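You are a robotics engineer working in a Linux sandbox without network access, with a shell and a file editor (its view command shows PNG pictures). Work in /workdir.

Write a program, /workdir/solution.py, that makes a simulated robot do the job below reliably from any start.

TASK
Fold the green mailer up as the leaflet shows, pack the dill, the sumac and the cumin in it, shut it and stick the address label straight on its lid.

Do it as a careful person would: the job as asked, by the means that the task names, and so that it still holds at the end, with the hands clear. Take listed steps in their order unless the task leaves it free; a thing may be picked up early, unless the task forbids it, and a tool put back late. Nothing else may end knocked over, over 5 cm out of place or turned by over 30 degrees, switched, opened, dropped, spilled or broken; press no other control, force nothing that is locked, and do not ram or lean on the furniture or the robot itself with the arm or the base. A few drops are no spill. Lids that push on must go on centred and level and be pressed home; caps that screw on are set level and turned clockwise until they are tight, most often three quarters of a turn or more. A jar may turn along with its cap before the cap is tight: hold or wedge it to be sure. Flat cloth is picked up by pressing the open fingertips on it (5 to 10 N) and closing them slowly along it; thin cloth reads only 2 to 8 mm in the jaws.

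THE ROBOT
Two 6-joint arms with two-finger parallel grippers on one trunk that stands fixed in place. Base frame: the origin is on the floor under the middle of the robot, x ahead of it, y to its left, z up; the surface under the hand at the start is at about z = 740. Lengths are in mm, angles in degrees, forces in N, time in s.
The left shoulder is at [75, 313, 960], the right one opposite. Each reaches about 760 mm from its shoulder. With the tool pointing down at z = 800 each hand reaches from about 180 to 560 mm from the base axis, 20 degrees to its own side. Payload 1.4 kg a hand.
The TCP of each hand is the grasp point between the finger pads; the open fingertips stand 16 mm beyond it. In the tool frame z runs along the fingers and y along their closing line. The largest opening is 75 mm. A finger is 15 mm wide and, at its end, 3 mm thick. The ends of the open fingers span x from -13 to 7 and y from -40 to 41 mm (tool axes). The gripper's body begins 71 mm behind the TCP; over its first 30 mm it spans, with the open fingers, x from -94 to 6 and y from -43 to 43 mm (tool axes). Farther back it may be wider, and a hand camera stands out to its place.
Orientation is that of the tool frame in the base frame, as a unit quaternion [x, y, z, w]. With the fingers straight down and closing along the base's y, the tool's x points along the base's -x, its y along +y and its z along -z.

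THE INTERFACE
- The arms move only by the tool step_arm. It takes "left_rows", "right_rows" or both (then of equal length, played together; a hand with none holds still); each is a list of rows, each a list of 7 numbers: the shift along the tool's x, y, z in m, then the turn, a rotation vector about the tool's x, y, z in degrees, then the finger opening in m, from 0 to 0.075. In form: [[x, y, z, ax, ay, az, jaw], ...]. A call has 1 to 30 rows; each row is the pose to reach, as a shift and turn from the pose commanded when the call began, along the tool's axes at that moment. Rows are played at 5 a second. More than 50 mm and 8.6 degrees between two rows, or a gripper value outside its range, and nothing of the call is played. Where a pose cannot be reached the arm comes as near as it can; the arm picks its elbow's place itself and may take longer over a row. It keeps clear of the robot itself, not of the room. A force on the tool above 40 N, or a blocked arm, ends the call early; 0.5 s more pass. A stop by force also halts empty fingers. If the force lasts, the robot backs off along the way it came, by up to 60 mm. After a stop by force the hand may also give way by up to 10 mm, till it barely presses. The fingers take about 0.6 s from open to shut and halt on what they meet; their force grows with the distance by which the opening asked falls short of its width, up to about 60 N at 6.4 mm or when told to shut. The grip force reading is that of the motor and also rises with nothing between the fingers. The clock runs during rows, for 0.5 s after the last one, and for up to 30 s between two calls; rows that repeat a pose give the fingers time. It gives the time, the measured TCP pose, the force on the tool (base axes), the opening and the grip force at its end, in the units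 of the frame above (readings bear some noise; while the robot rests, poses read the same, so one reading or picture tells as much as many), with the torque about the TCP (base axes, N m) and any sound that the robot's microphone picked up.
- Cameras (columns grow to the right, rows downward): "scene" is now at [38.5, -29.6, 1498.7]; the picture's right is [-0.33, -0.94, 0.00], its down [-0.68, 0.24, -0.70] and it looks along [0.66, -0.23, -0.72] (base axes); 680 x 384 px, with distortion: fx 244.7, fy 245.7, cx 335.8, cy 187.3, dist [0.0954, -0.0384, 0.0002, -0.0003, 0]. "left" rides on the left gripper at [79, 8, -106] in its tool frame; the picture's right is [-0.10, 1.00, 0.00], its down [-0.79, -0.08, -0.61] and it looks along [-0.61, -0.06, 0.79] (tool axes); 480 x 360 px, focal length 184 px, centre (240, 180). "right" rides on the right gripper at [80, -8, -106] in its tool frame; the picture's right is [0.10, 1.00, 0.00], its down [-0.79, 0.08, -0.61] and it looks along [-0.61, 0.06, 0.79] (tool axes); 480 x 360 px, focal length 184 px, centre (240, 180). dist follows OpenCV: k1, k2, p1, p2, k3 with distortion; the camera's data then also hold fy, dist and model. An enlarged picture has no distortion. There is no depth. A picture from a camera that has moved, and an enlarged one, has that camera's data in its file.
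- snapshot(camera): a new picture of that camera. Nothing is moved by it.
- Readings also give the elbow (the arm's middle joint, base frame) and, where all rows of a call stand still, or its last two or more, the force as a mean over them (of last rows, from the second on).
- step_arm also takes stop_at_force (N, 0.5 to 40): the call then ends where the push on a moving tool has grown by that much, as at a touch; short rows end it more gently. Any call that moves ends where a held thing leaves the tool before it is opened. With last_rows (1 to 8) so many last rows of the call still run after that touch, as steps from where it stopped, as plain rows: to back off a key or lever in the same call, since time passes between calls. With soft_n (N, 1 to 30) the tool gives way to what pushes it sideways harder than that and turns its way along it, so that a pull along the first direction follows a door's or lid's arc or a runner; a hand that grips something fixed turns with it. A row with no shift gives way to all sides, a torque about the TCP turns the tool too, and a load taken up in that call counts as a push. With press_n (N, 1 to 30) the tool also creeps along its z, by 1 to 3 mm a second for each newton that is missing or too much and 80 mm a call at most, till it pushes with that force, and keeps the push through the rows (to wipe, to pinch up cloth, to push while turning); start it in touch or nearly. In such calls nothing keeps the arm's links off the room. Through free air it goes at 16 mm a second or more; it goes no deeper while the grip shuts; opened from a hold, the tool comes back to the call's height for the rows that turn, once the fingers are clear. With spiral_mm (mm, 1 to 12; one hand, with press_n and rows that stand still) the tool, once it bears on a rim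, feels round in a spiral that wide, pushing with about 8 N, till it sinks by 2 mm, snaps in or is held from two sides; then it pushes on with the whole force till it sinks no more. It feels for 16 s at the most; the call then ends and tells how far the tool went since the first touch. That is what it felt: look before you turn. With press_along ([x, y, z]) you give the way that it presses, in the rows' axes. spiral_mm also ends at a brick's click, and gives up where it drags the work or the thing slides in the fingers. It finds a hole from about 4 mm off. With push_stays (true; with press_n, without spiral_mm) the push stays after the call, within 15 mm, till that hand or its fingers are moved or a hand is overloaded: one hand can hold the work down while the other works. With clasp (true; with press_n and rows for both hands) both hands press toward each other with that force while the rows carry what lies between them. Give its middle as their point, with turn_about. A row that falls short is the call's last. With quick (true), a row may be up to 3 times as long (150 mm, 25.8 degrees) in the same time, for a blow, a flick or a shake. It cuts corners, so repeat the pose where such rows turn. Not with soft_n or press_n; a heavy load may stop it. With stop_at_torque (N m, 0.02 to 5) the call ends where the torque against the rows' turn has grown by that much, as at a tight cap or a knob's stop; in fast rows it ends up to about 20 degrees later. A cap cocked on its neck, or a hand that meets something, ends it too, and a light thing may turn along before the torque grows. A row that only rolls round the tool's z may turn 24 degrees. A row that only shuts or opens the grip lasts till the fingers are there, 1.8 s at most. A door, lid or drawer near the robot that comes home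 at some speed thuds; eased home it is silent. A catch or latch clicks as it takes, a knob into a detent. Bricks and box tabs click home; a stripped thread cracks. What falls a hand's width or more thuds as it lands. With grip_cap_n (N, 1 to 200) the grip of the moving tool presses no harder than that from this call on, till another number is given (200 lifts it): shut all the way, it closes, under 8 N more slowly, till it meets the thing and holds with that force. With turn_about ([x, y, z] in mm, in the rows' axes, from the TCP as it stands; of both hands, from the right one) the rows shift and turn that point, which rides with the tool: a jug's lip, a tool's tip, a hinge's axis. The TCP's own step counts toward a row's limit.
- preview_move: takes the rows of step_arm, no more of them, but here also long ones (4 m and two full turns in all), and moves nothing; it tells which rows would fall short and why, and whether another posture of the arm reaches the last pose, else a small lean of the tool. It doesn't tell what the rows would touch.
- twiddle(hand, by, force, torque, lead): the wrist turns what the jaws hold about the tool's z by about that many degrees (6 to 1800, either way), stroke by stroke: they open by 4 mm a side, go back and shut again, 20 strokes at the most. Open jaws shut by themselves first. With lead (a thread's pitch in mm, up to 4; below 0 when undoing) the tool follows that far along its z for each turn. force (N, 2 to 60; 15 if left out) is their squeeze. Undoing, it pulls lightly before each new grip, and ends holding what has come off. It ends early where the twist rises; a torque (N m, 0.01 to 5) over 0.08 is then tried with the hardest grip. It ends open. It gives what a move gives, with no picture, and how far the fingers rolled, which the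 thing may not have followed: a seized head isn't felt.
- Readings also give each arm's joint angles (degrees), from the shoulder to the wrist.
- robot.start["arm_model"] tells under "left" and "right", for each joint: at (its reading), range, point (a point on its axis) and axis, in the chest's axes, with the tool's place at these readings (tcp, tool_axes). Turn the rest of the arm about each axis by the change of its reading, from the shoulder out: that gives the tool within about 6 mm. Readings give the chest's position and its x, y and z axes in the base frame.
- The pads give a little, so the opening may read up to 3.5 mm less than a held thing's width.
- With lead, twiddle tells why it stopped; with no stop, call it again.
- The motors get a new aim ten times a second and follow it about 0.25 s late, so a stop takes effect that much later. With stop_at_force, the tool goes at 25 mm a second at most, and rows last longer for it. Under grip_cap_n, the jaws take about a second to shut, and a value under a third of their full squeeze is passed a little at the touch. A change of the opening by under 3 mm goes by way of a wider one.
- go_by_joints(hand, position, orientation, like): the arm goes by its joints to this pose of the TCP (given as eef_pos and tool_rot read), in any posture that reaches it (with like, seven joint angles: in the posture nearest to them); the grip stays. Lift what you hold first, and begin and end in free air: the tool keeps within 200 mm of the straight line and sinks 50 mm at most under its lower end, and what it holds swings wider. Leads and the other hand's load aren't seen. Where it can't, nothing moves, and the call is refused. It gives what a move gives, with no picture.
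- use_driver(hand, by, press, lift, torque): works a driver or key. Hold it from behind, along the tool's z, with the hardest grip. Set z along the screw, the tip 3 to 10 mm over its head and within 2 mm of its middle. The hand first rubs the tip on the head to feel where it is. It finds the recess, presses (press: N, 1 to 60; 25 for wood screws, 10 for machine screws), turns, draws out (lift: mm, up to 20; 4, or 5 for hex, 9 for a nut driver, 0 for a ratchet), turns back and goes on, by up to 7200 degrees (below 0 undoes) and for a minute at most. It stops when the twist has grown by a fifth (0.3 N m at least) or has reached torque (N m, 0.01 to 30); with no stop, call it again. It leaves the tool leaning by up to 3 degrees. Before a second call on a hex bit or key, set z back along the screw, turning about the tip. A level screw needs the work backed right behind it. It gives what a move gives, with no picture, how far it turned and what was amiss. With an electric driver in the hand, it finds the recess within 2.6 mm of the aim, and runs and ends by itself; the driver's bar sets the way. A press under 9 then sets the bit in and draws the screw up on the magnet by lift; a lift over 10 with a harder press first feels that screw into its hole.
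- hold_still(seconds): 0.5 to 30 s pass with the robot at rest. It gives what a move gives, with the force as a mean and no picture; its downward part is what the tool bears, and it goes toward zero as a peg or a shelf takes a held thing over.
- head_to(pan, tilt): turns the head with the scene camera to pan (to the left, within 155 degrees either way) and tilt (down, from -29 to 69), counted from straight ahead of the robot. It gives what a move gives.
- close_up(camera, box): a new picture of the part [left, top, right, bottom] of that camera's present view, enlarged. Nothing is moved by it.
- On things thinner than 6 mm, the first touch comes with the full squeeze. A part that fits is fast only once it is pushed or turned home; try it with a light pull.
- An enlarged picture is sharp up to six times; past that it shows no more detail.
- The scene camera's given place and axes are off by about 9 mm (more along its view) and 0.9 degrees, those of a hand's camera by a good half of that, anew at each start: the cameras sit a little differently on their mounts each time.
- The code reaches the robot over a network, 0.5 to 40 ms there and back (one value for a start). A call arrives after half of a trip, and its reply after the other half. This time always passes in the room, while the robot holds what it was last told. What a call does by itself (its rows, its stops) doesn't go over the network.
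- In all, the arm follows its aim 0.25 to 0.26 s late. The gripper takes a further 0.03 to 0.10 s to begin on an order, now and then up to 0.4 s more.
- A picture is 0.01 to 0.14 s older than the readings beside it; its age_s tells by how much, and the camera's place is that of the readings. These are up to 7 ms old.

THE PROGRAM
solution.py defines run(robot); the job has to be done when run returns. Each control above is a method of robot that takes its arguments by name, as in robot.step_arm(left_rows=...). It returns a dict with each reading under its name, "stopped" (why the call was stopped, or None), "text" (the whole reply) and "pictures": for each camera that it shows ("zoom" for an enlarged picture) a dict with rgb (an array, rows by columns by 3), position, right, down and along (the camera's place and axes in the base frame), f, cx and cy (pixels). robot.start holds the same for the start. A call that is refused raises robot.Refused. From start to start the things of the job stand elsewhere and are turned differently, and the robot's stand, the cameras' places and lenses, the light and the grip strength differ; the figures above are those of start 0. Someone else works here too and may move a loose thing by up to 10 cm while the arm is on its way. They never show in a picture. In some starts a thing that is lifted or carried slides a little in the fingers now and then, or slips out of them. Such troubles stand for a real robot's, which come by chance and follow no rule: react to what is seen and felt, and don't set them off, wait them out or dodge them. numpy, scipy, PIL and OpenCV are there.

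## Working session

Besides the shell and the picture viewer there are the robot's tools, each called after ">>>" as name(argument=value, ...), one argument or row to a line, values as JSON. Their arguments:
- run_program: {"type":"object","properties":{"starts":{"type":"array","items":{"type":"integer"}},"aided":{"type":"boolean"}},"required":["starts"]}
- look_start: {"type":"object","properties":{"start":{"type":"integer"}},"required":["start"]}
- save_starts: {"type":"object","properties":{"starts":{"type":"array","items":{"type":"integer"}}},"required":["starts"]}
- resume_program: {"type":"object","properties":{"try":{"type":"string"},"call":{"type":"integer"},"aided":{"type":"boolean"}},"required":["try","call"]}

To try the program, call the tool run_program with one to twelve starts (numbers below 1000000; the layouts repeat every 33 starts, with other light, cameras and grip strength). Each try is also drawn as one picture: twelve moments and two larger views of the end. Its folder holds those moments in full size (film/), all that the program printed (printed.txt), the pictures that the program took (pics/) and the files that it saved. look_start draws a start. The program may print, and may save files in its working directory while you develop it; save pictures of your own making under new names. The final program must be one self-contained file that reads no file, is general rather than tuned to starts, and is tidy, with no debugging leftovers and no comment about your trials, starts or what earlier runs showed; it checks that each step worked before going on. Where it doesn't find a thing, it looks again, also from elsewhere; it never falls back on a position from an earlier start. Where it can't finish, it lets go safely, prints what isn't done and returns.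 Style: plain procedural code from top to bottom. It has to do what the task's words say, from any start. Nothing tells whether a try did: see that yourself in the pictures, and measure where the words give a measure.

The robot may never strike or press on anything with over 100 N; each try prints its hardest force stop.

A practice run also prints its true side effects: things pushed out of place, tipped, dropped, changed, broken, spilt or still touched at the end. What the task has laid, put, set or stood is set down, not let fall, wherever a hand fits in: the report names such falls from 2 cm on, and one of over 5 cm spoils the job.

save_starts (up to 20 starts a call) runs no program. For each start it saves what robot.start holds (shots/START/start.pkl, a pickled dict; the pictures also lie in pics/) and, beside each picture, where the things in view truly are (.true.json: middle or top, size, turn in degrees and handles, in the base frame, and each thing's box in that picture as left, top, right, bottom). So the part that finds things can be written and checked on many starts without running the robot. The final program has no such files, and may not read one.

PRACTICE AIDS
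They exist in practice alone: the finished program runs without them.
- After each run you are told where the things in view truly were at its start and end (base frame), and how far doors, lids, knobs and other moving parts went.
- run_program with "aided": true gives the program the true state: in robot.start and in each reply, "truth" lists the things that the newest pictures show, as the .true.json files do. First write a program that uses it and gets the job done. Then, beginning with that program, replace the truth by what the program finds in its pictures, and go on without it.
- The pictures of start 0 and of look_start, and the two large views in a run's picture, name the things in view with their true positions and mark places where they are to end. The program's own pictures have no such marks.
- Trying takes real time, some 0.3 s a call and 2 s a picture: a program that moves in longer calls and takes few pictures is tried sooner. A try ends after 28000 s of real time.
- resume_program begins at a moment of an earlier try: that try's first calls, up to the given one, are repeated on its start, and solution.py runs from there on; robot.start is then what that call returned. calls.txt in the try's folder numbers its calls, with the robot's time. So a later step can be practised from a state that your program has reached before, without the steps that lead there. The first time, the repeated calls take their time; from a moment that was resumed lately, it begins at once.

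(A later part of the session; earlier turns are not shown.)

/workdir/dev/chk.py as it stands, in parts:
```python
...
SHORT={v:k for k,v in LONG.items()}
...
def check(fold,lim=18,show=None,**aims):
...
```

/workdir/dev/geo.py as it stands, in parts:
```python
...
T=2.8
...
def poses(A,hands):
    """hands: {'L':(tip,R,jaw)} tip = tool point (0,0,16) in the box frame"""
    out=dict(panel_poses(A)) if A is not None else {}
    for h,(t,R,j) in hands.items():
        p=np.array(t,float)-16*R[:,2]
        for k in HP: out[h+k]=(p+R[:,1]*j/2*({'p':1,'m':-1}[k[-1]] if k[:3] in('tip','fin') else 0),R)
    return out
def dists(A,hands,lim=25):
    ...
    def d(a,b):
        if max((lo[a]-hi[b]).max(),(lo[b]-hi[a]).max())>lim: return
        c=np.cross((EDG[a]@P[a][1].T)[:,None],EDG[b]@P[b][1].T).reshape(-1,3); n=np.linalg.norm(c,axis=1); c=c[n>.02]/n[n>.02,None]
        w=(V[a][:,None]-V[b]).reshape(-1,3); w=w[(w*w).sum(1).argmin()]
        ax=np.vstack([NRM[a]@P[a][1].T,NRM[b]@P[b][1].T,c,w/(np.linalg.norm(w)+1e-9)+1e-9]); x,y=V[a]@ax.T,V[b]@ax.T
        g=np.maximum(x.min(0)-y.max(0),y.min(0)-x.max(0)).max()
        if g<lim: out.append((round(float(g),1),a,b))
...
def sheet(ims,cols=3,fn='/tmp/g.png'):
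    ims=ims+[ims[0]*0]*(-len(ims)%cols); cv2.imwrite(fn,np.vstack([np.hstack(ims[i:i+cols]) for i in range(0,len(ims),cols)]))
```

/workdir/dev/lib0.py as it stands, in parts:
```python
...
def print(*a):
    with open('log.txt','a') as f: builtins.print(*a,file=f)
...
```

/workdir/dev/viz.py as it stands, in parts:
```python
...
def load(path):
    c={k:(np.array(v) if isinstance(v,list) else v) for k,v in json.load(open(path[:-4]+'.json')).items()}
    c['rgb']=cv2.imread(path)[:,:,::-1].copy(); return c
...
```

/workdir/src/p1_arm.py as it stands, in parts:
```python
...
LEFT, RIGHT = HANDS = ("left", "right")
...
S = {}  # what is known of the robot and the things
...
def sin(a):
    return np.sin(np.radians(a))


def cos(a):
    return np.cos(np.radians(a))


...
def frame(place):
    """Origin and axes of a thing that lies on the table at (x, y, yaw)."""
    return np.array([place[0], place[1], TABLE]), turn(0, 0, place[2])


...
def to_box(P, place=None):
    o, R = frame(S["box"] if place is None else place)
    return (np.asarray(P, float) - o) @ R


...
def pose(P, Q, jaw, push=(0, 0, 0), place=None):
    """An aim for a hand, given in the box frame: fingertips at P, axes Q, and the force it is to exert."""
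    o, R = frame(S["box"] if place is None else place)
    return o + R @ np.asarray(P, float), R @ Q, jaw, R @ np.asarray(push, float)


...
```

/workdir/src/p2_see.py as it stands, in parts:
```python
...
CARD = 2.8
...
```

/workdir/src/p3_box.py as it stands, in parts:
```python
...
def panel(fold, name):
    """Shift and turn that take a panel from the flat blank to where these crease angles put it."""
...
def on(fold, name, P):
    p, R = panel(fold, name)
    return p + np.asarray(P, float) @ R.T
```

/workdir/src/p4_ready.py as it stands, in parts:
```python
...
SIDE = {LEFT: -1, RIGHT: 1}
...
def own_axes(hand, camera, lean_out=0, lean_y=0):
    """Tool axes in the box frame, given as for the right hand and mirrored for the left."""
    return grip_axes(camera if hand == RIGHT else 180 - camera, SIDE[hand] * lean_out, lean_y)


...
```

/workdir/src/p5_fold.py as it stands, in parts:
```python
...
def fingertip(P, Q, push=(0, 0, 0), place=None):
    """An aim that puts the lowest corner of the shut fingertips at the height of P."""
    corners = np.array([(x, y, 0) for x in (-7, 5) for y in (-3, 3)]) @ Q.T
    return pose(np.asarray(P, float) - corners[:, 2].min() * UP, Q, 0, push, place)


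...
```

View /workdir/runs/004_start1/pics/003_zoom.png

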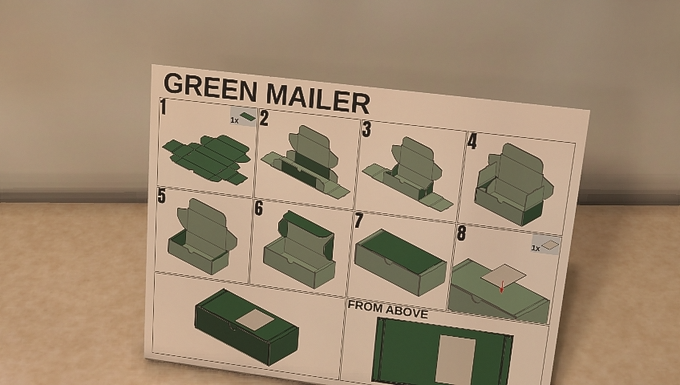

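```bash
cd /workdir && cat > /tmp/c1.py <<'E'
exec(open('/workdir/dev/chk.py').read())
S['box']=np.array([372,20,-90.])
ims=[]
def pin_aim(hand,x=25,y=5,lean=30,ly=-10): return fingertip([SIDE[hand]*x,y,CARD],own_axes(hand,-90,lean,ly))
def ear_aim(hand,wall,phi,fold,r=31,z=13,lean=38,ly=-15):
    s=SIDE[hand]; sy=1 if wall=='back' else -1
    f=dict(fold); f[hand+' '+wall+' ear']=phi
    name=hand+' '+wall+' ear'
    P=on(f,name,[s*(89.5+r),sy*(46.5+z),0]); n=panel(f,name)[1][:,2]
    Q=own_axes(hand,-90,lean,ly)
    corners=np.array([(x,y,0) for x in(-7,5) for y in(-3,3)])@Q.T
    return f,pose(P-(corners@n).max()*n,Q,0)
fold={'front':86,'back':86}
for wall in('back','front'):
  for phi in (0,20,45,70,90,120,145):
    for lean,ly in ((38,-15),(48,-10),(48,-25)):
        f,a=ear_aim(RIGHT,wall,phi,fold,lean=lean,ly=ly)
        print(wall,phi,lean,ly,check(f,lim=12,left=pin_aim(LEFT),right=a,show=ims if (lean==48 and ly==-10 and phi in(0,90,145)) else None))
  fold['right back ear']=80
geo.sheet(ims)
E
python3 /tmp/c1.py
```

```text
back 0 38 -15 Lbody-lwg -35, Lbody-lid -32, Rtipp-rbe -7, Lfinp-bw -6, Ltipp-base 0, Rfinp-rbe 1, Ltipp-table 3, Lbody-tuck 4, Rtipm-row 8, Rtipm-table 11, lwrist-tuck -15, lyawm-tuck 15, lroll-lwg -5
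back 0 48 -10 Lbody-lwg -35, Lbody-lid -32, Lfinp-bw -6, Rtipp-rbe -4, Ltipp-base 0, Ltipp-table 3, Lbody-tuck 4, Rfinp-rbe 4, Rtipm-row 8, Rtipm-table 11, lwrist-tuck -15, lyawm-tuck 15, lroll-lwg -5
back 0 48 -25 Lbody-lwg -35, Lbody-lid -32, Rtipp-rbe -8, Lfinp-bw -6, Ltipp-base 0, Ltipp-table 3, Lbody-tuck 4, Rfinp-rbe 5, Rtipm-row 7, Rtipm-table 10, lwrist-tuck -15, lyawm-tuck 15, lroll-lwg -5
back 20 38 -15 Lbody-lwg -35, Lbody-lid -32, Lfinp-bw -6, Rtipp-rbe -2, Ltipp-base 0, Ltipp-table 3, Rfinp-rbe 3, Lbody-tuck 4, Rtipm-row 9, Rtipm-table 12, lwrist-tuck -15, lyawm-tuck 15, lroll-lwg -5
back 20 48 -10 Lbody-lwg -35, Lbody-lid -32, Lfinp-bw -6, Ltipp-base 0, Rtipp-rbe 0, Ltipp-table 3, Lbody-tuck 4, Rfinp-rbe 7, Rtipm-row 9, Rtipm-table 12, lwrist-tuck -15, lyawm-tuck 15, lroll-lwg -5
back 20 48 -25 Lbody-lwg -35, Lbody-lid -32, Lfinp-bw -6, Rtipp-rbe -3, Ltipp-base 0, Ltipp-table 3, Lbody-tuck 4, Rfinp-rbe 7, Rtipm-row 8, Rtipm-table 11, lwrist-tuck -15, lyawm-tuck 15, lroll-lwg -5
back 45 38 -15 Lbody-lwg -35, Lbody-lid -32, Lfinp-bw -6, Ltipp-base 0, Rtipp-rbe 0, Ltipp-table 3, Lbody-tuck 4, Rfinp-rbe 7, Rtipm-row 10, lwrist-tuck -15, lyawm-tuck 15, lroll-lwg -5
back 45 48 -10 Lbody-lwg -35, Lbody-lid -32, Lfinp-bw -6, Ltipp-base 0, Rtipp-rbe 0, Ltipp-table 3, Lbody-tuck 4, Rtipm-row 10, Rfinp-rbe 11, lwrist-tuck -15, lyawm-tuck 15, lroll-lwg -5
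back 45 48 -25 Lbody-lwg -35, Lbody-lid -32, Lfinp-bw -6, Ltipp-base 0, Rtipp-rbe 0, Ltipp-table 3, Lbody-tuck 4, Rtipm-row 9, Rfinp-rbe 11, Rtipm-table 12, lwrist-tuck -15, lyawm-tuck 15, lroll-lwg -5
back 70 38 -15 Lbody-lwg -35, Lbody-lid -32, Lfinp-bw -6, Ltipp-base 0, Rtipp-rbe -0, Ltipp-table 3, Lbody-tuck 4, Rbody-rwg 4, Rtipm-row 10, Rfinp-rbe 11, lwrist-tuck -15, lyawm-tuck 15, lroll-lwg -5
back 70 48 -10 Lbody-lwg -35, Lbody-lid -32, Lfinp-bw -6, Ltipp-base 0, Rtipp-rbe -0, Ltipp-table 3, Lbody-tuck 4, Rtipm-row 10, lwrist-tuck -15, lyawm-tuck 15, lroll-lwg -5
back 70 48 -25 Lbody-lwg -35, Lbody-lid -32, Lfinp-bw -6, Ltipp-base 0, Rtipp-rbe 0, Ltipp-table 3, Lbody-tuck 4, Rtipm-row 9, lwrist-tuck -15, lyawm-tuck 15, lroll-lwg -5
back 90 38 -15 Lbody-lwg -35, Lbody-lid -32, Lfinp-bw -6, Rbody-rwg -2, Ltipp-base 0, Rtipp-rbe 0, Ltipp-table 3, Lbody-tuck 4, Rtipm-base 11, Rtipm-row 11, lwrist-tuck -15, lyawm-tuck 15, lroll-lwg -5, rroll-rwg 22
back 90 48 -10 Lbody-lwg -35, Lbody-lid -32, Lfinp-bw -6, Ltipp-base 0, Rtipp-rbe 0, Ltipp-table 3, Lbody-tuck 4, Rbody-rwg 7, Rtipm-base 11, Rtipm-row 11, lwrist-tuck -15, lyawm-tuck 15, lroll-lwg -5
back 90 48 -25 Lbody-lwg -35, Lbody-lid -32, Lfinp-bw -6, Ltipp-base 0, Rtipp-rbe 0, Ltipp-table 3, Lbody-tuck 4, Rtipm-base 10, Rtipm-row 10, lwrist-tuck -15, lyawm-tuck 15, lroll-lwg -5
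back 120 38 -15 Lbody-lwg -35, Lbody-lid -32, Rfinp-rwg -13, Lfinp-bw -6, Ltipp-base 0, Rtipp-rbe -0, Ltipp-table 3, Lbody-tuck 4, Rfinp-rbe 6, Rfinp-bw 7, Rtipp-bw 9, Rtipm-base 11, lwrist-tuck -15, lyawm-tuck 15, lroll-lwg -5, rroll-rwg 9
back 120 48 -10 Lbody-lwg -35, Lbody-lid -32, Rbody-rwg -7, Lfinp-bw -6, Ltipp-base 0, Rtipp-rbe -0, Ltipp-table 3, Lbody-tuck 4, Rfinp-rbe 8, Rtipp-bw 8, Rfinp-bw 9, Rtipm-base 11, lwrist-tuck -15, lyawm-tuck 15, lroll-lwg -5, rroll-rwg 18
back 120 48 -25 Lbody-lwg -35, Lbody-lid -32, Lfinp-bw -6, Rfinp-rwg -0, Ltipp-base 0, Rtipp-rbe 0, Ltipp-table 3, Lbody-tuck 4, Rtipm-base 10, lwrist-tuck -15, lyawm-tuck 15, lroll-lwg -5
back 145 38 -15 Lbody-lwg -35, Lbody-lid -32, Rfinp-rwg -22, Lfinp-bw -6, Rfinp-rbe -4, Rfinp-bw -3, Rtipp-rbe -2, Ltipp-base 0, Rtipm-bw 1, Rfinp-lid 3, Ltipp-table 3, Lbody-tuck 4, Rtipp-lid 8, Rtipm-base 10, Rtipp-rwg 10, lwrist-tuck -15, lyawm-tuck 15, lroll-lwg -5, rroll-rwg -3
back 145 48 -10 Lbody-lwg -35, Lbody-lid -32, Rbody-rwg -18, Lfinp-bw -6, Rfinp-rbe -4, Rfinp-bw -4, Rtipp-rbe -3, Rtipp-bw -1, Ltipp-base 0, Ltipp-table 3, Lbody-tuck 4, Rfinp-lid 9, Rtipm-base 10, lwrist-tuck -15, lyawm-tuck 15, lroll-lwg -5, rroll-rwg 6
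back 145 48 -25 Lbody-lwg -35, Lbody-lid -32, Rfinp-rwg -8, Lfinp-bw -6, Ltipp-base 0, Rtipp-rbe -0, Ltipp-table 3, Lbody-tuck 4, Rfinp-rbe 4, Rfinp-bw 5, Rtipm-bw 6, Rtipm-base 9, Rfinp-lid 10, Rtipm-table 12, lwrist-tuck -15, lyawm-tuck 15, lroll-lwg -5, rroll-rwg 22
front 0 38 -15 Lbody-lwg -35, Lbody-lid -32, Rtipp-rfe -10, Lfinp-bw -6, Ltipp-base 0, Ltipp-table 3, Lbody-tuck 4, Rfinp-rfe 4, Rtipm-row 11, Rtipm-table 11, lwrist-tuck -15, lyawm-tuck 15, lroll-lwg -5
front 0 48 -10 Lbody-lwg -35, Lbody-lid -32, Rtipp-rfe -10, Lfinp-bw -6, Ltipp-base 0, Ltipp-table 3, Lbody-tuck 4, Rfinp-rfe 5, Rtipm-row 10, Rtipm-table 11, lwrist-tuck -15, lyawm-tuck 15, lroll-lwg -5
front 0 48 -25 Lbody-lwg -35, Lbody-lid -32, Lfinp-bw -6, Rtipp-rfe -6, Ltipp-base 0, Ltipp-table 3, Lbody-tuck 4, Rfinp-rfe 8, Rtipm-table 10, Rtipm-row 11, lwrist-tuck -15, lyawm-tuck 15, lroll-lwg -5, rcamc-platform 2
front 20 38 -15 Lbody-lwg -35, Lbody-lid -32, Lfinp-bw -6, Rtipp-rfe -6, Ltipp-base 0, Ltipp-table 3, Lbody-tuck 4, Rfinp-rfe 7, Rtipm-row 9, Rtipm-table 12, lwrist-tuck -15, lyawm-tuck 15, lroll-lwg -5
front 20 48 -10 Lbody-lwg -35, Lbody-lid -32, Lfinp-bw -6, Rtipp-rfe -5, Ltipp-base 0, Ltipp-table 3, Lbody-tuck 4, Rfinp-rfe 9, Rtipm-row 9, Rtipm-table 12, lwrist-tuck -15, lyawm-tuck 15, lroll-lwg -5
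front 20 48 -25 Lbody-lwg -35, Lbody-lid -32, Lfinp-bw -6, Rtipp-rfe -2, Ltipp-base 0, Ltipp-table 3, Lbody-tuck 4, Rtipm-row 8, Rfinp-rfe 10, Rtipm-table 11, lwrist-tuck -15, lyawm-tuck 15, lroll-lwg -5
front 45 38 -15 Lbody-lwg -35, Lbody-lid -32, Lfinp-bw -6, Rtipp-rfe -2, Ltipp-base 0, Ltipp-table 3, Lbody-tuck 4, Rtipm-row 10, Rfinp-rfe 10, lwrist-tuck -15, lyawm-tuck 15, lroll-lwg -5
front 45 48 -10 Lbody-lwg -35, Lbody-lid -32, Lfinp-bw -6, Rtipp-rfe -1, Ltipp-base 0, Ltipp-table 3, Lbody-tuck 4, Rtipm-row 10, lwrist-tuck -15, lyawm-tuck 15, lroll-lwg -5
front 45 48 -25 Lbody-lwg -35, Lbody-lid -32, Lfinp-bw -6, Ltipp-base 0, Rtipp-rfe 0, Ltipp-table 3, Lbody-tuck 4, Rtipm-row 9, Rtipm-table 12, lwrist-tuck -15, lyawm-tuck 15, lroll-lwg -5
front 70 38 -15 Lbody-lwg -35, Lbody-lid -32, Lfinp-bw -6, Ltipp-base 0, Rtipp-rfe -0, Ltipp-table 3, Lbody-tuck 4, Rtipm-row 10, lwrist-tuck -15, lyawm-tuck 15, lroll-lwg -5
front 70 48 -10 Lbody-lwg -35, Lbody-lid -32, Lfinp-bw -6, Ltipp-base 0, Rtipp-rfe 0, Ltipp-table 3, Lbody-tuck 4, Rtipm-row 10, lwrist-tuck -15, lyawm-tuck 15, lroll-lwg -5
front 70 48 -25 Lbody-lwg -35, Lbody-lid -32, Lfinp-bw -6, Ltipp-base 0, Rtipp-rfe -0, Ltipp-table 3, Lbody-tuck 4, Rtipm-row 10, lwrist-tuck -15, lyawm-tuck 15, lroll-lwg -5
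front 90 38 -15 Lbody-lwg -35, Lbody-lid -32, Lfinp-bw -6, Ltipp-base 0, Rtipp-rfe 0, Ltipp-table 3, Lbody-tuck 4, Rbody-rwg 6, Rtipp-rbe 8, Rtipm-base 11, Rtipm-row 11, lwrist-tuck -15, lyawm-tuck 15, lroll-lwg -5
front 90 48 -10 Lbody-lwg -35, Lbody-lid -32, Lfinp-bw -6, Ltipp-base 0, Rtipp-rfe 0, Ltipp-table 3, Lbody-tuck 4, Rtipp-rbe 8, Rbody-rwg 10, Rtipm-base 11, Rtipm-row 11, lwrist-tuck -15, lyawm-tuck 15, lroll-lwg -5
front 90 48 -25 Lbody-lwg -35, Lbody-lid -32, Lfinp-bw -6, Ltipp-base 0, Rtipp-rfe 0, Ltipp-table 3, Lbody-tuck 4, Rtipm-base 10, Rtipm-row 10, lwrist-tuck -15, lyawm-tuck 15, lroll-lwg -5
front 120 38 -15 Lbody-lwg -35, Lbody-lid -32, Lfinp-bw -6, Ltipp-base 0, Rtipp-rfe 0, Rbody-rwg 2, Ltipp-table 3, Lbody-tuck 4, Rtipm-rbe 4, Rfinm-rbe 4, Rfinp-rfe 9, Rtipm-base 11, lwrist-tuck -15, lyawm-tuck 15, lroll-lwg -5
front 120 48 -10 Lbody-lwg -35, Lbody-lid -32, Lfinp-bw -6, Rbody-rwg -4, Ltipp-base 0, Rtipp-rfe 0, Rtipp-rbe 1, Rfinp-rbe 2, Ltipp-table 3, Lbody-tuck 4, Rtipm-base 11, lwrist-tuck -15, lyawm-tuck 15, lroll-lwg -5
front 120 48 -25 Lbody-lwg -35, Lbody-lid -32, Lfinp-bw -6, Ltipp-base 0, Rtipp-rfe 0, Ltipp-table 3, Lbody-tuck 4, Rtipm-base 10, Rfinp-rfe 10, Rtipm-rbe 10, Rfinm-rbe 10, lwrist-tuck -15, lyawm-tuck 15, lroll-lwg -5
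front 145 38 -15 Lbody-lwg -35, Lbody-lid -32, Lfinp-bw -6, Ltipp-base 0, Rtipp-rfe 0, Ltipp-table 3, Rfinp-rfe 4, Lbody-tuck 4, Rfinm-rbe 6, Rbody-rwg 7, Rfinp-fw 8, Rtipm-rbe 9, Rtipm-base 10, lwrist-tuck -15, lyawm-tuck 15, lroll-lwg -5
front 145 48 -10 Lbody-lwg -35, Lbody-lid -32, Lfinp-bw -6, Rbody-rwg -2, Ltipp-base 0, Rtipp-rfe 0, Rfinm-rbe 1, Ltipp-table 3, Lbody-tuck 4, Rtipm-rbe 6, Rfinp-rfe 8, Rtipm-base 10, lwrist-tuck -15, lyawm-tuck 15, lroll-lwg -5
front 145 48 -25 Lbody-lwg -35, Lbody-lid -32, Lfinp-bw -6, Ltipp-base 0, Rtipp-rfe 0, Rfinp-rfe 2, Rfinp-fw 2, Ltipp-table 3, Lbody-tuck 4, Rtipp-fw 8, Rtipm-base 9, Rfinm-rbe 11, Rtipm-table 12, lwrist-tuck -15, lyawm-tuck 15, lroll-lwg -5
```

View /tmp/g.png

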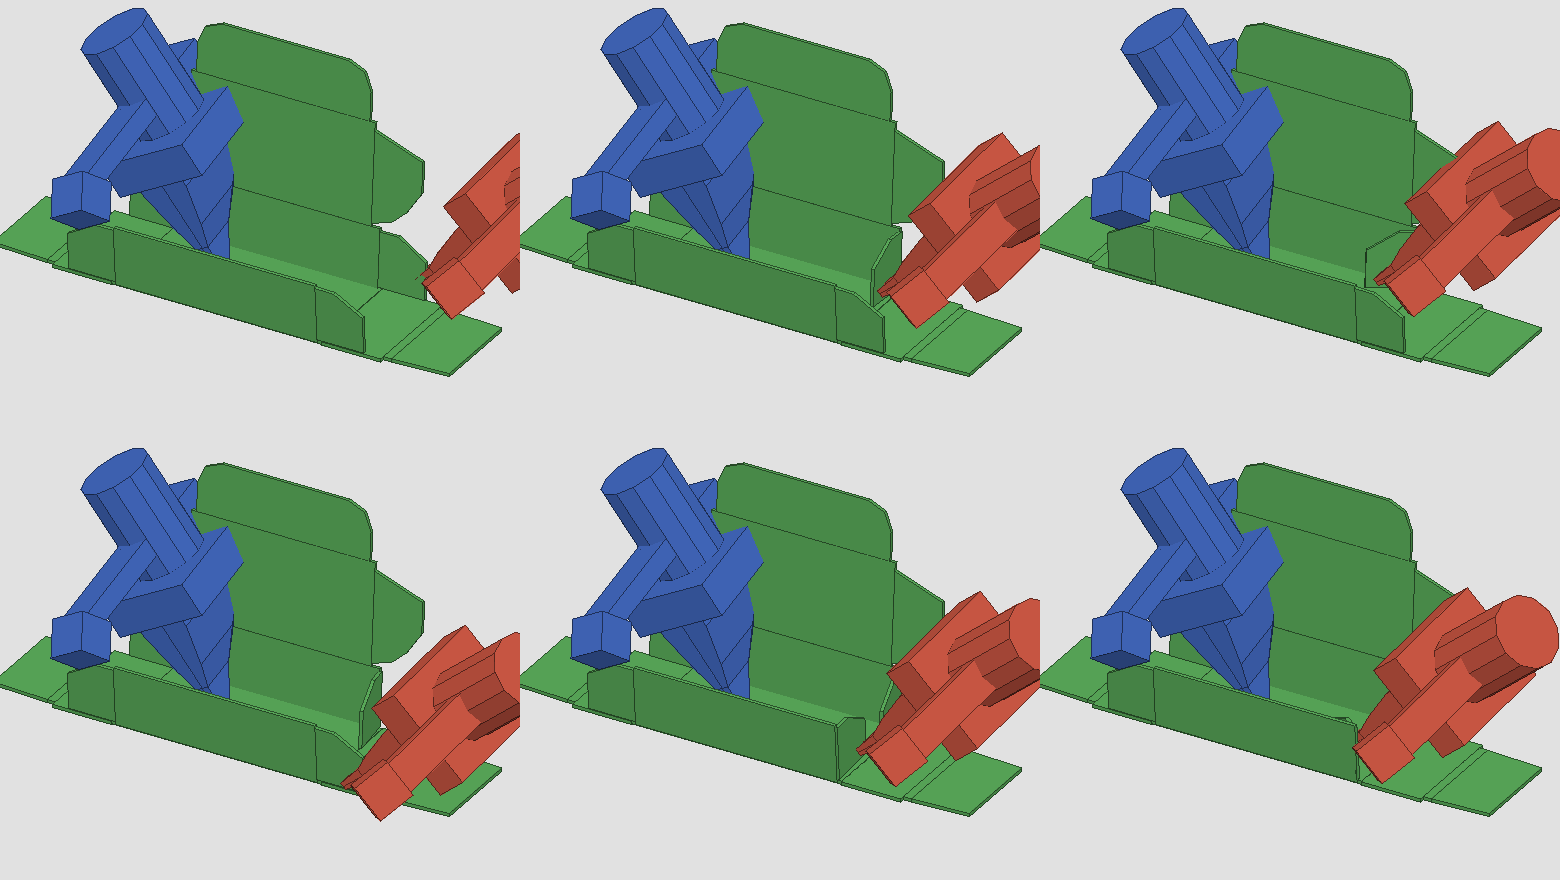

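```bash
cd /workdir && cat > /tmp/c2.py <<'E'
exec(open('/workdir/dev/chk.py').read())
import itertools
S['box']=np.array([372,20,-90.])
FING=np.array([(x,s*t,z-16) for z,x0,t in[(16,-7,3),(-10,-30,6)] for x in(x0,5) for s in(1,-1)],float)
def ear_aim(hand,wall,phi,fold,o,r=31,z=13):
    s=SIDE[hand]; sy=1 if wall=='back' else -1
    name=hand+' '+wall+' ear'; f=dict(fold); f[name]=phi
    P=on(f,name,[s*(89.5+r),sy*(46.5+z),0]); n=panel(f,name)[1][:,2]
    Q=own_axes(hand,*o); c=FING@Q.T@n
    return f,pose(P-c[:4].max()*n,Q,0),c[4:].max()-c[:4].max()
fold={'front':87,'back':87}
for wall in('back','front'):
  for phi in (-10,20,50,80,110,140):
    res=[]
    for o in itertools.product((-120,-90,-60,-30,0,30),(10,20,30,40,50),(-30,-20,-10,0,10)):
        f,a,over=ear_aim(RIGHT,wall,phi,fold,o)
        if over>1.5: continue
        A={SHORT[k]:v for k,v in f.items()}; B=frame(S['box'])[1]
        D=[d for d in geo.dists(A,{'R':(to_box(a[0]),B.T@a[1],0)},25) if not(d[1][1:4] in('tip','fin') and d[2] in('r'+wall[0]+'e','table','base','row','rwt','riw'))]
        res.append((D[0][0] if D else 25,o,D[0][1:] if D else ''))
    res.sort(key=lambda r:-r[0]); out=[]
    for g,o,w in res[:25]:
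        f,a,_=ear_aim(RIGHT,wall,phi,fold,o); c=check(f,lim=-50,right=a)
        if not c: out.append('%s %.0f%s'%(o,g,w and w[1]))
        if len(out)>6: break
    print(wall,phi,'; '.join(out))
  fold['right back ear']=80
E
time python3 /tmp/c2.py
```

```text
back -10 (-120, 30, 10) 25bw; (-120, 20, 10) 23rwg; (-90, 50, 10) 21table; (-60, 40, 10) 20rwg; (-90, 40, 10) 18rwg; (-120, 10, 10) 17rwg; (-90, 30, 10) 16rwg
back 20 (-90, 50, -10) 25; (-90, 50, 0) 25; (-60, 50, 0) 25rwg; (-60, 50, 10) 25; (-120, 40, -10) 23rwg; (-90, 50, 10) 22table; (-120, 40, 0) 21rwg
back 50 (-120, 30, -30) 25; (-120, 40, -30) 25; (-120, 40, -20) 25; (-90, 50, -20) 25; (-90, 50, -10) 24bw; (-120, 40, -10) 24rwg; (-90, 50, 0) 23bw
back 80 (30, 50, -10) 25table; (-120, 30, -30) 23bw; (-120, 40, -30) 23bw; (-120, 40, -20) 23bw; (-90, 50, -30) 22rwg; (-120, 50, -30) 22riw; (-120, 50, -20) 22table
back 110 (0, 40, -20) 24rwg; (-120, 40, -30) 20bw; (-120, 50, -30) 20bw; (30, 50, -10) 18rwg; (-30, 40, -30) 17table; (-120, 50, -20) 17bw; (0, 40, -30) 17rfe
back 140 (0, 20, -20) 17rwg; (30, 30, -20) 17bw; (0, 30, -20) 15rwg; (30, 40, -20) 15rfe; (30, 20, -20) 15fw; (0, 40, -20) 15rwg; (0, 20, -30) 14rfe
front -10 (0, 40, -20) 25; (30, 50, -20) 24table; (30, 30, -10) 23fw; (-30, 30, -30) 23fw; (30, 20, -20) 23fw; (30, 20, -10) 22fw; (30, 10, -20) 22fw
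front 20 (30, 40, 0) 25; (30, 50, -20) 25table; (30, 40, -10) 25fw; (0, 40, -10) 24fw; (0, 40, -20) 24fw; (30, 40, -20) 24fw; (30, 50, -10) 24table
front 50 (-120, 40, 0) 25; (-90, 20, -30) 25; (-90, 30, -30) 25; (-60, 30, -30) 25; (-60, 40, -20) 25; (-60, 50, -10) 25; (-30, 40, -20) 25
front 80 (-30, 40, -20) 19rbe; (30, 50, 0) 19fw; (0, 50, 0) 18table; (30, 40, 10) 18fw; (-60, 30, -30) 18rbe; (0, 40, -10) 18fw; (-90, 50, -30) 17rbe
front 110 (0, 50, 0) 17rbe; (0, 40, 0) 17rbe; (-30, 40, -20) 16fw; (0, 50, -10) 15table; (30, 50, 10) 13rbe; (-120, 30, -30) 12rbe; (-90, 50, -30) 12rbe
front 140 (0, 50, 0) 14fw; (0, 40, 0) 14fw; (30, 50, 10) 10fw; (0, 50, 10) 10rwg; (0, 30, 10) 9tuck; (0, 40, 10) 9tuck; (-120, 50, -20) 8rbe
real	0m7.090s
user	0m7.003s
sys	0m0.070s
```

```bash
cd /workdir && python3 - <<'E'
import pickle,numpy as np,cv2,json
L=pickle.load(open('dev/layouts.pkl','rb'))
print(type(L), list(L[0].keys()))
for k,v in L[0].items(): print(k,str(v)[:700])
E
```

```text
<class 'dict'> ['place', 'edge', 'T']
place [472.  -2. -79.]
edge [ 3.26984e+02 -8.00000e-03]
T {'green mailer': {'name': 'green mailer', 'centre': [472.0, -2.0, 741.0], 'size': [186.0, 93.0, 3.0], 'yaw': -79.0, 'tilt': 0, 'foot_top_z': [740.0, 743.0], 'box': [212, 145, 304, 189]}, 'dill': {'name': 'dill', 'centre': [614.0, 224.0, 759.0], 'size': [42.0, 42.0, 22.0], 'yaw': 27.0, 'tilt': 0, 'foot_top_z': [748.0, 770.0]}, 'green mailer inside': {'name': 'green mailer inside', 'top': [476.0, -1.0, 743.0], 'size': [142.0, 66.0], 'yaw': -79.0}, 'sumac': {'name': 'sumac', 'centre': [575.0, 300.0, 759.0], 'size': [42.0, 42.0, 22.0], 'yaw': 27.0, 'tilt': 0, 'foot_top_z': [748.0, 770.0], 'box': [352, 201, 373, 217]}, 'cumin': {'name': 'cumin', 'centre': [537.0, 376.0, 759.0], 'size': [42.0, 42.
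```

```bash
cd /workdir && cat > /tmp/c3.py <<'E'
import pickle,numpy as np,cv2,json
L=pickle.load(open('dev/layouts.pkl','rb'))
print([k for k in L[0]['T'] if not k.startswith('green mailer')])
for k,v in L[0]['T'].items():
    if not k.startswith('green mailer'): print({a:b for a,b in v.items() if a not in('box','name')})
ims=[]
sc=0.2
def px(P): return np.round(np.c_[140-sc*P[:,1],165-sc*(P[:,0]-100)]).astype(np.int32)
def rect(c,s,yaw):
    a=np.radians(yaw); R=np.array([[np.cos(a),-np.sin(a)],[np.sin(a),np.cos(a)]])
    return np.array(c[:2])+(np.array([[1,1],[1,-1],[-1,-1],[-1,1]])*np.array(s[:2])/2)@R.T
for i in range(33):
    im=np.full((170,260,3),235,np.uint8); l=L[i]; e=l['edge'][0]
    cv2.polylines(im,[px(np.array([[e,-600],[e,700]]))],False,(0,0,0))
    x=max(372,e+55)
    cv2.polylines(im,[px(rect([x,0],[410,93],-90))],True,(0,140,0))
    for k,v in l['T'].items():
        if k.startswith('green'): continue
        c=v.get('centre') or v.get('top')
        if 'size' in v: cv2.polylines(im,[px(rect(c,v['size'],v.get('yaw',0)))],True,(200,0,0) if k in('dill','sumac','cumin') else (0,0,200))
    cv2.putText(im,str(i),(3,12),0,.4,(0,0,0)); im[0]=im[:,0]=120; ims.append(im)
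ims+=[ims[0]*0]*3
cv2.imwrite('/tmp/g.png',np.vstack([np.hstack(ims[i:i+6]) for i in range(0,36,6)]))
E
python3 /tmp/c3.py
```

```text
['dill', 'sumac', 'cumin', 'address label']
{'centre': [614.0, 224.0, 759.0], 'size': [42.0, 42.0, 22.0], 'yaw': 27.0, 'tilt': 0, 'foot_top_z': [748.0, 770.0]}
{'centre': [575.0, 300.0, 759.0], 'size': [42.0, 42.0, 22.0], 'yaw': 27.0, 'tilt': 0, 'foot_top_z': [748.0, 770.0]}
{'centre': [537.0, 376.0, 759.0], 'size': [42.0, 42.0, 22.0], 'yaw': 27.0, 'tilt': 0, 'foot_top_z': [748.0, 770.0]}
{'centre': [453.0, -445.0, 815.0], 'size': [50.0, 70.0, 0.0], 'yaw': -58.0, 'tilt': 0, 'foot_top_z': [815.0, 816.0]}
```

View /tmp/g.png

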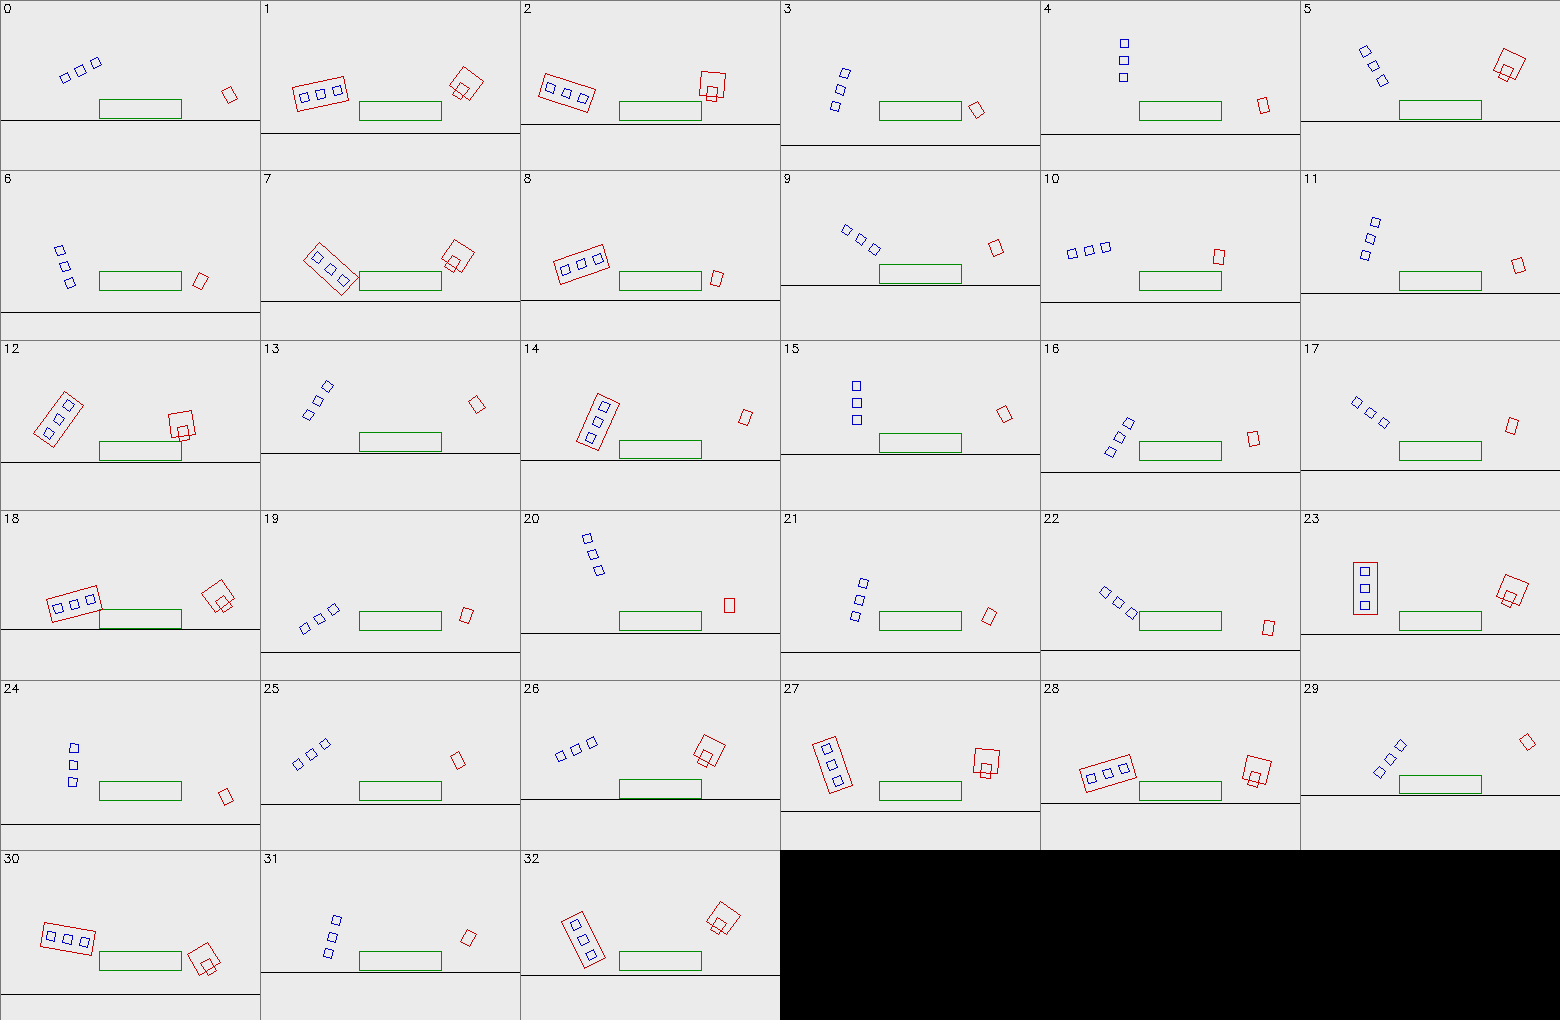

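```bash
cd /workdir && python3 - <<'E'
s=open('/tmp/c2.py').read()
s=s.replace("        res.append((D[0][0]","""        PP=geo.poses(None,{'R':(to_box(a[0]),B.T@a[1],0)}); V=np.vstack([p+geo.PARTS[k]@R.T for k,(p,R) in PP.items()])
        D=sorted(D+[(np.maximum(235-V[:,0],V[:,2]-75).min(),'x','FEED')])
        res.append((D[0][0]""").replace("(10,20,30,40,50),(-30,-20,-10,0,10)","(10,20,27,34,42,50),(-30,-20,-10,0,10)")
open('/tmp/c2.py','w').write(s)
E
python3 /tmp/c2.py; python3 - <<'E'
import pickle,numpy as np
L=pickle.load(open('/workdir/dev/layouts.pkl','rb'))
def rect(c,s,yaw):
    a=np.radians(yaw); R=np.array([[np.cos(a),-np.sin(a)],[np.sin(a),np.cos(a)]]); g=np.linspace(-.5,.5,40)
    return np.array(c[:2])+(np.array([(u,v) for u in g for v in g])*np.array(s[:2]))@R.T
print({k:(v['size'],v['yaw'],v['centre']) for k,v in L[1]['T'].items() if not k.startswith('green')})
out=[]
for i in range(33):
    T=L[i]['T']; e=L[i]['edge'][0]; x=max(372,e+55)
    d=np.array(T['dill']['centre'])-T['cumin']['centre']; 
    c=np.mean([T[k]['centre'] for k in('dill','sumac','cumin')],0); P=np.array([T[k]['centre'][:2] for k in('dill','sumac','cumin')]); d=np.linalg.svd(P-P.mean(0))[2][0]
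    B=rect(c,(260,120),np.degrees(np.arctan2(d[1],d[0])))
    l=T['address label']; a=np.radians(l['yaw']+90); F=rect(np.array(l['centre'][:2])+48*np.array([np.cos(a),np.sin(a)]),(120,118),l['yaw']); F=np.vstack([F,rect(l['centre'],l['size'],l['yaw'])])
    b=B[(B[:,0]<x+55)&(B[:,0]>x-55),1]; f=F[(F[:,0]<x+55)&(F[:,0]>x-55),1]
    out.append((i,int(b.min()) if len(b) else 999,int(f.max()) if len(f) else -999))
print(sorted(out,key=lambda r:r[1]-r[2])[:12])
E
```

```text
back -10 (-120, 10, 10) 17rwg; (-90, 27, 10) 16rwg; (-90, 34, 10) 15FEED; (-90, 20, 10) 15rwg; (-90, 10, 10) 13rwg; (-60, 34, 10) 8FEED; (-120, 20, 10) 8FEED
back 20 (-90, 34, -10) 10rwg; (-90, 34, 0) 9rwg; (-90, 34, 10) 9rwg; (-120, 20, 10) 7FEED; (-60, 34, 10) 6rwg; (-90, 42, -10) 4FEED; (-90, 42, 10) 4FEED
back 50 (-90, 34, -30) 15rwg; (-90, 42, -30) 14FEED; (-90, 42, -20) 12FEED; (-90, 42, -10) 11FEED; (-90, 42, 10) 11FEED; (-90, 42, 0) 10FEED; (-90, 34, -20) 8rwg
back 80 (-120, 27, -30) 13FEED; (-90, 42, -30) 13rwg; (-90, 50, 0) 13rwg; (-90, 50, -30) 12FEED; (-90, 50, -10) 12FEED; (-120, 20, -30) 11rwg; (-90, 50, 10) 11rwg
back 110 (30, 27, -20) 12fw; (-120, 34, -30) 10FEED; (-90, 50, -30) 8rwg; (-120, 27, -30) 7rwg; (-120, 42, -20) 5FEED; (-90, 50, -20) 5rwg; (-120, 20, -30) 5rwg
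back 140 (0, 20, -20) 17rwg; (30, 27, -20) 16fw; (30, 20, -20) 15fw; (0, 20, -30) 14rfe; (30, 10, -20) 11fw; (-120, 42, -30) 8rwg; (-30, 42, -30) 8FEED
front -10 (30, 10, -20) 22fw; (30, 10, -10) 21fw; (30, 20, -20) 19FEED; (30, 20, -10) 18FEED; (0, 10, -20) 11fw; (-30, 10, -30) 10fw; (0, 20, -10) 8FEED
front 20 (30, 20, -20) 16fw; (30, 20, -10) 12fw; (30, 10, -20) 12fw; (30, 20, 0) 9fw; (30, 10, -10) 7fw; (30, 27, -20) 4FEED; (30, 27, -10) 4FEED
front 50 (-90, 20, -30) 42FEED; (-90, 27, -30) 32FEED; (-90, 27, -20) 24rwg; (-90, 34, -30) 23FEED; (-90, 34, -20) 21FEED; (-120, 10, -20) 19fw; (-120, 10, -30) 18fw
front 80 (-60, 27, -30) 18rbe; (-90, 42, -30) 17rbe; (-90, 34, -30) 17rbe; (-90, 27, -30) 16rbe; (-120, 20, -30) 16fw; (-120, 27, -20) 15rbe; (-120, 20, -20) 15rbe
front 110 (-90, 42, -30) 12rbe; (-90, 50, -30) 12rbe; (-120, 27, -30) 11fw; (-60, 42, -30) 10fw; (-90, 34, -30) 9fw; (-60, 42, -20) 9rbe; (-120, 20, -30) 9fw
front 140 (-120, 42, -20) 8rbe; (-120, 34, -20) 6fw; (-90, 50, -20) 6rbe; (-120, 50, -20) 6FEED; (-120, 50, -30) 6fw; (-90, 27, -20) 6fw; (-90, 34, -20) 5fw
{'dill': ([42.0, 42.0, 22.0], 12.0, [475.0, 314.0, 759.0]), 'sumac': ([42.0, 42.0, 22.0], 12.0, [457.0, 398.0, 759.0]), 'cumin': ([42.0, 42.0, 22.0], 12.0, [440.0, 481.0, 759.0]), 'address label': ([50.0, 70.0, 0.0], -126.0, [471.0, -302.0, 815.0]), 'label feeder': ([120.0, 118.0, 75.0], -126.0, [510.0, -330.0, 777.0]), 'white parcel board': ([120.0, 260.0, 8.0], 12.0, [457.0, 398.0, 744.0])}
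[(7, 212, -247), (30, 241, -234), (8, 296, -220), (6, 282, -241), (3, 353, -177), (19, 264, -268), (21, 256, -285), (16, 240, -304), (18, 189, -358), (22, 172, -379), (2, 344, -228), (12, 407, -192)]
```

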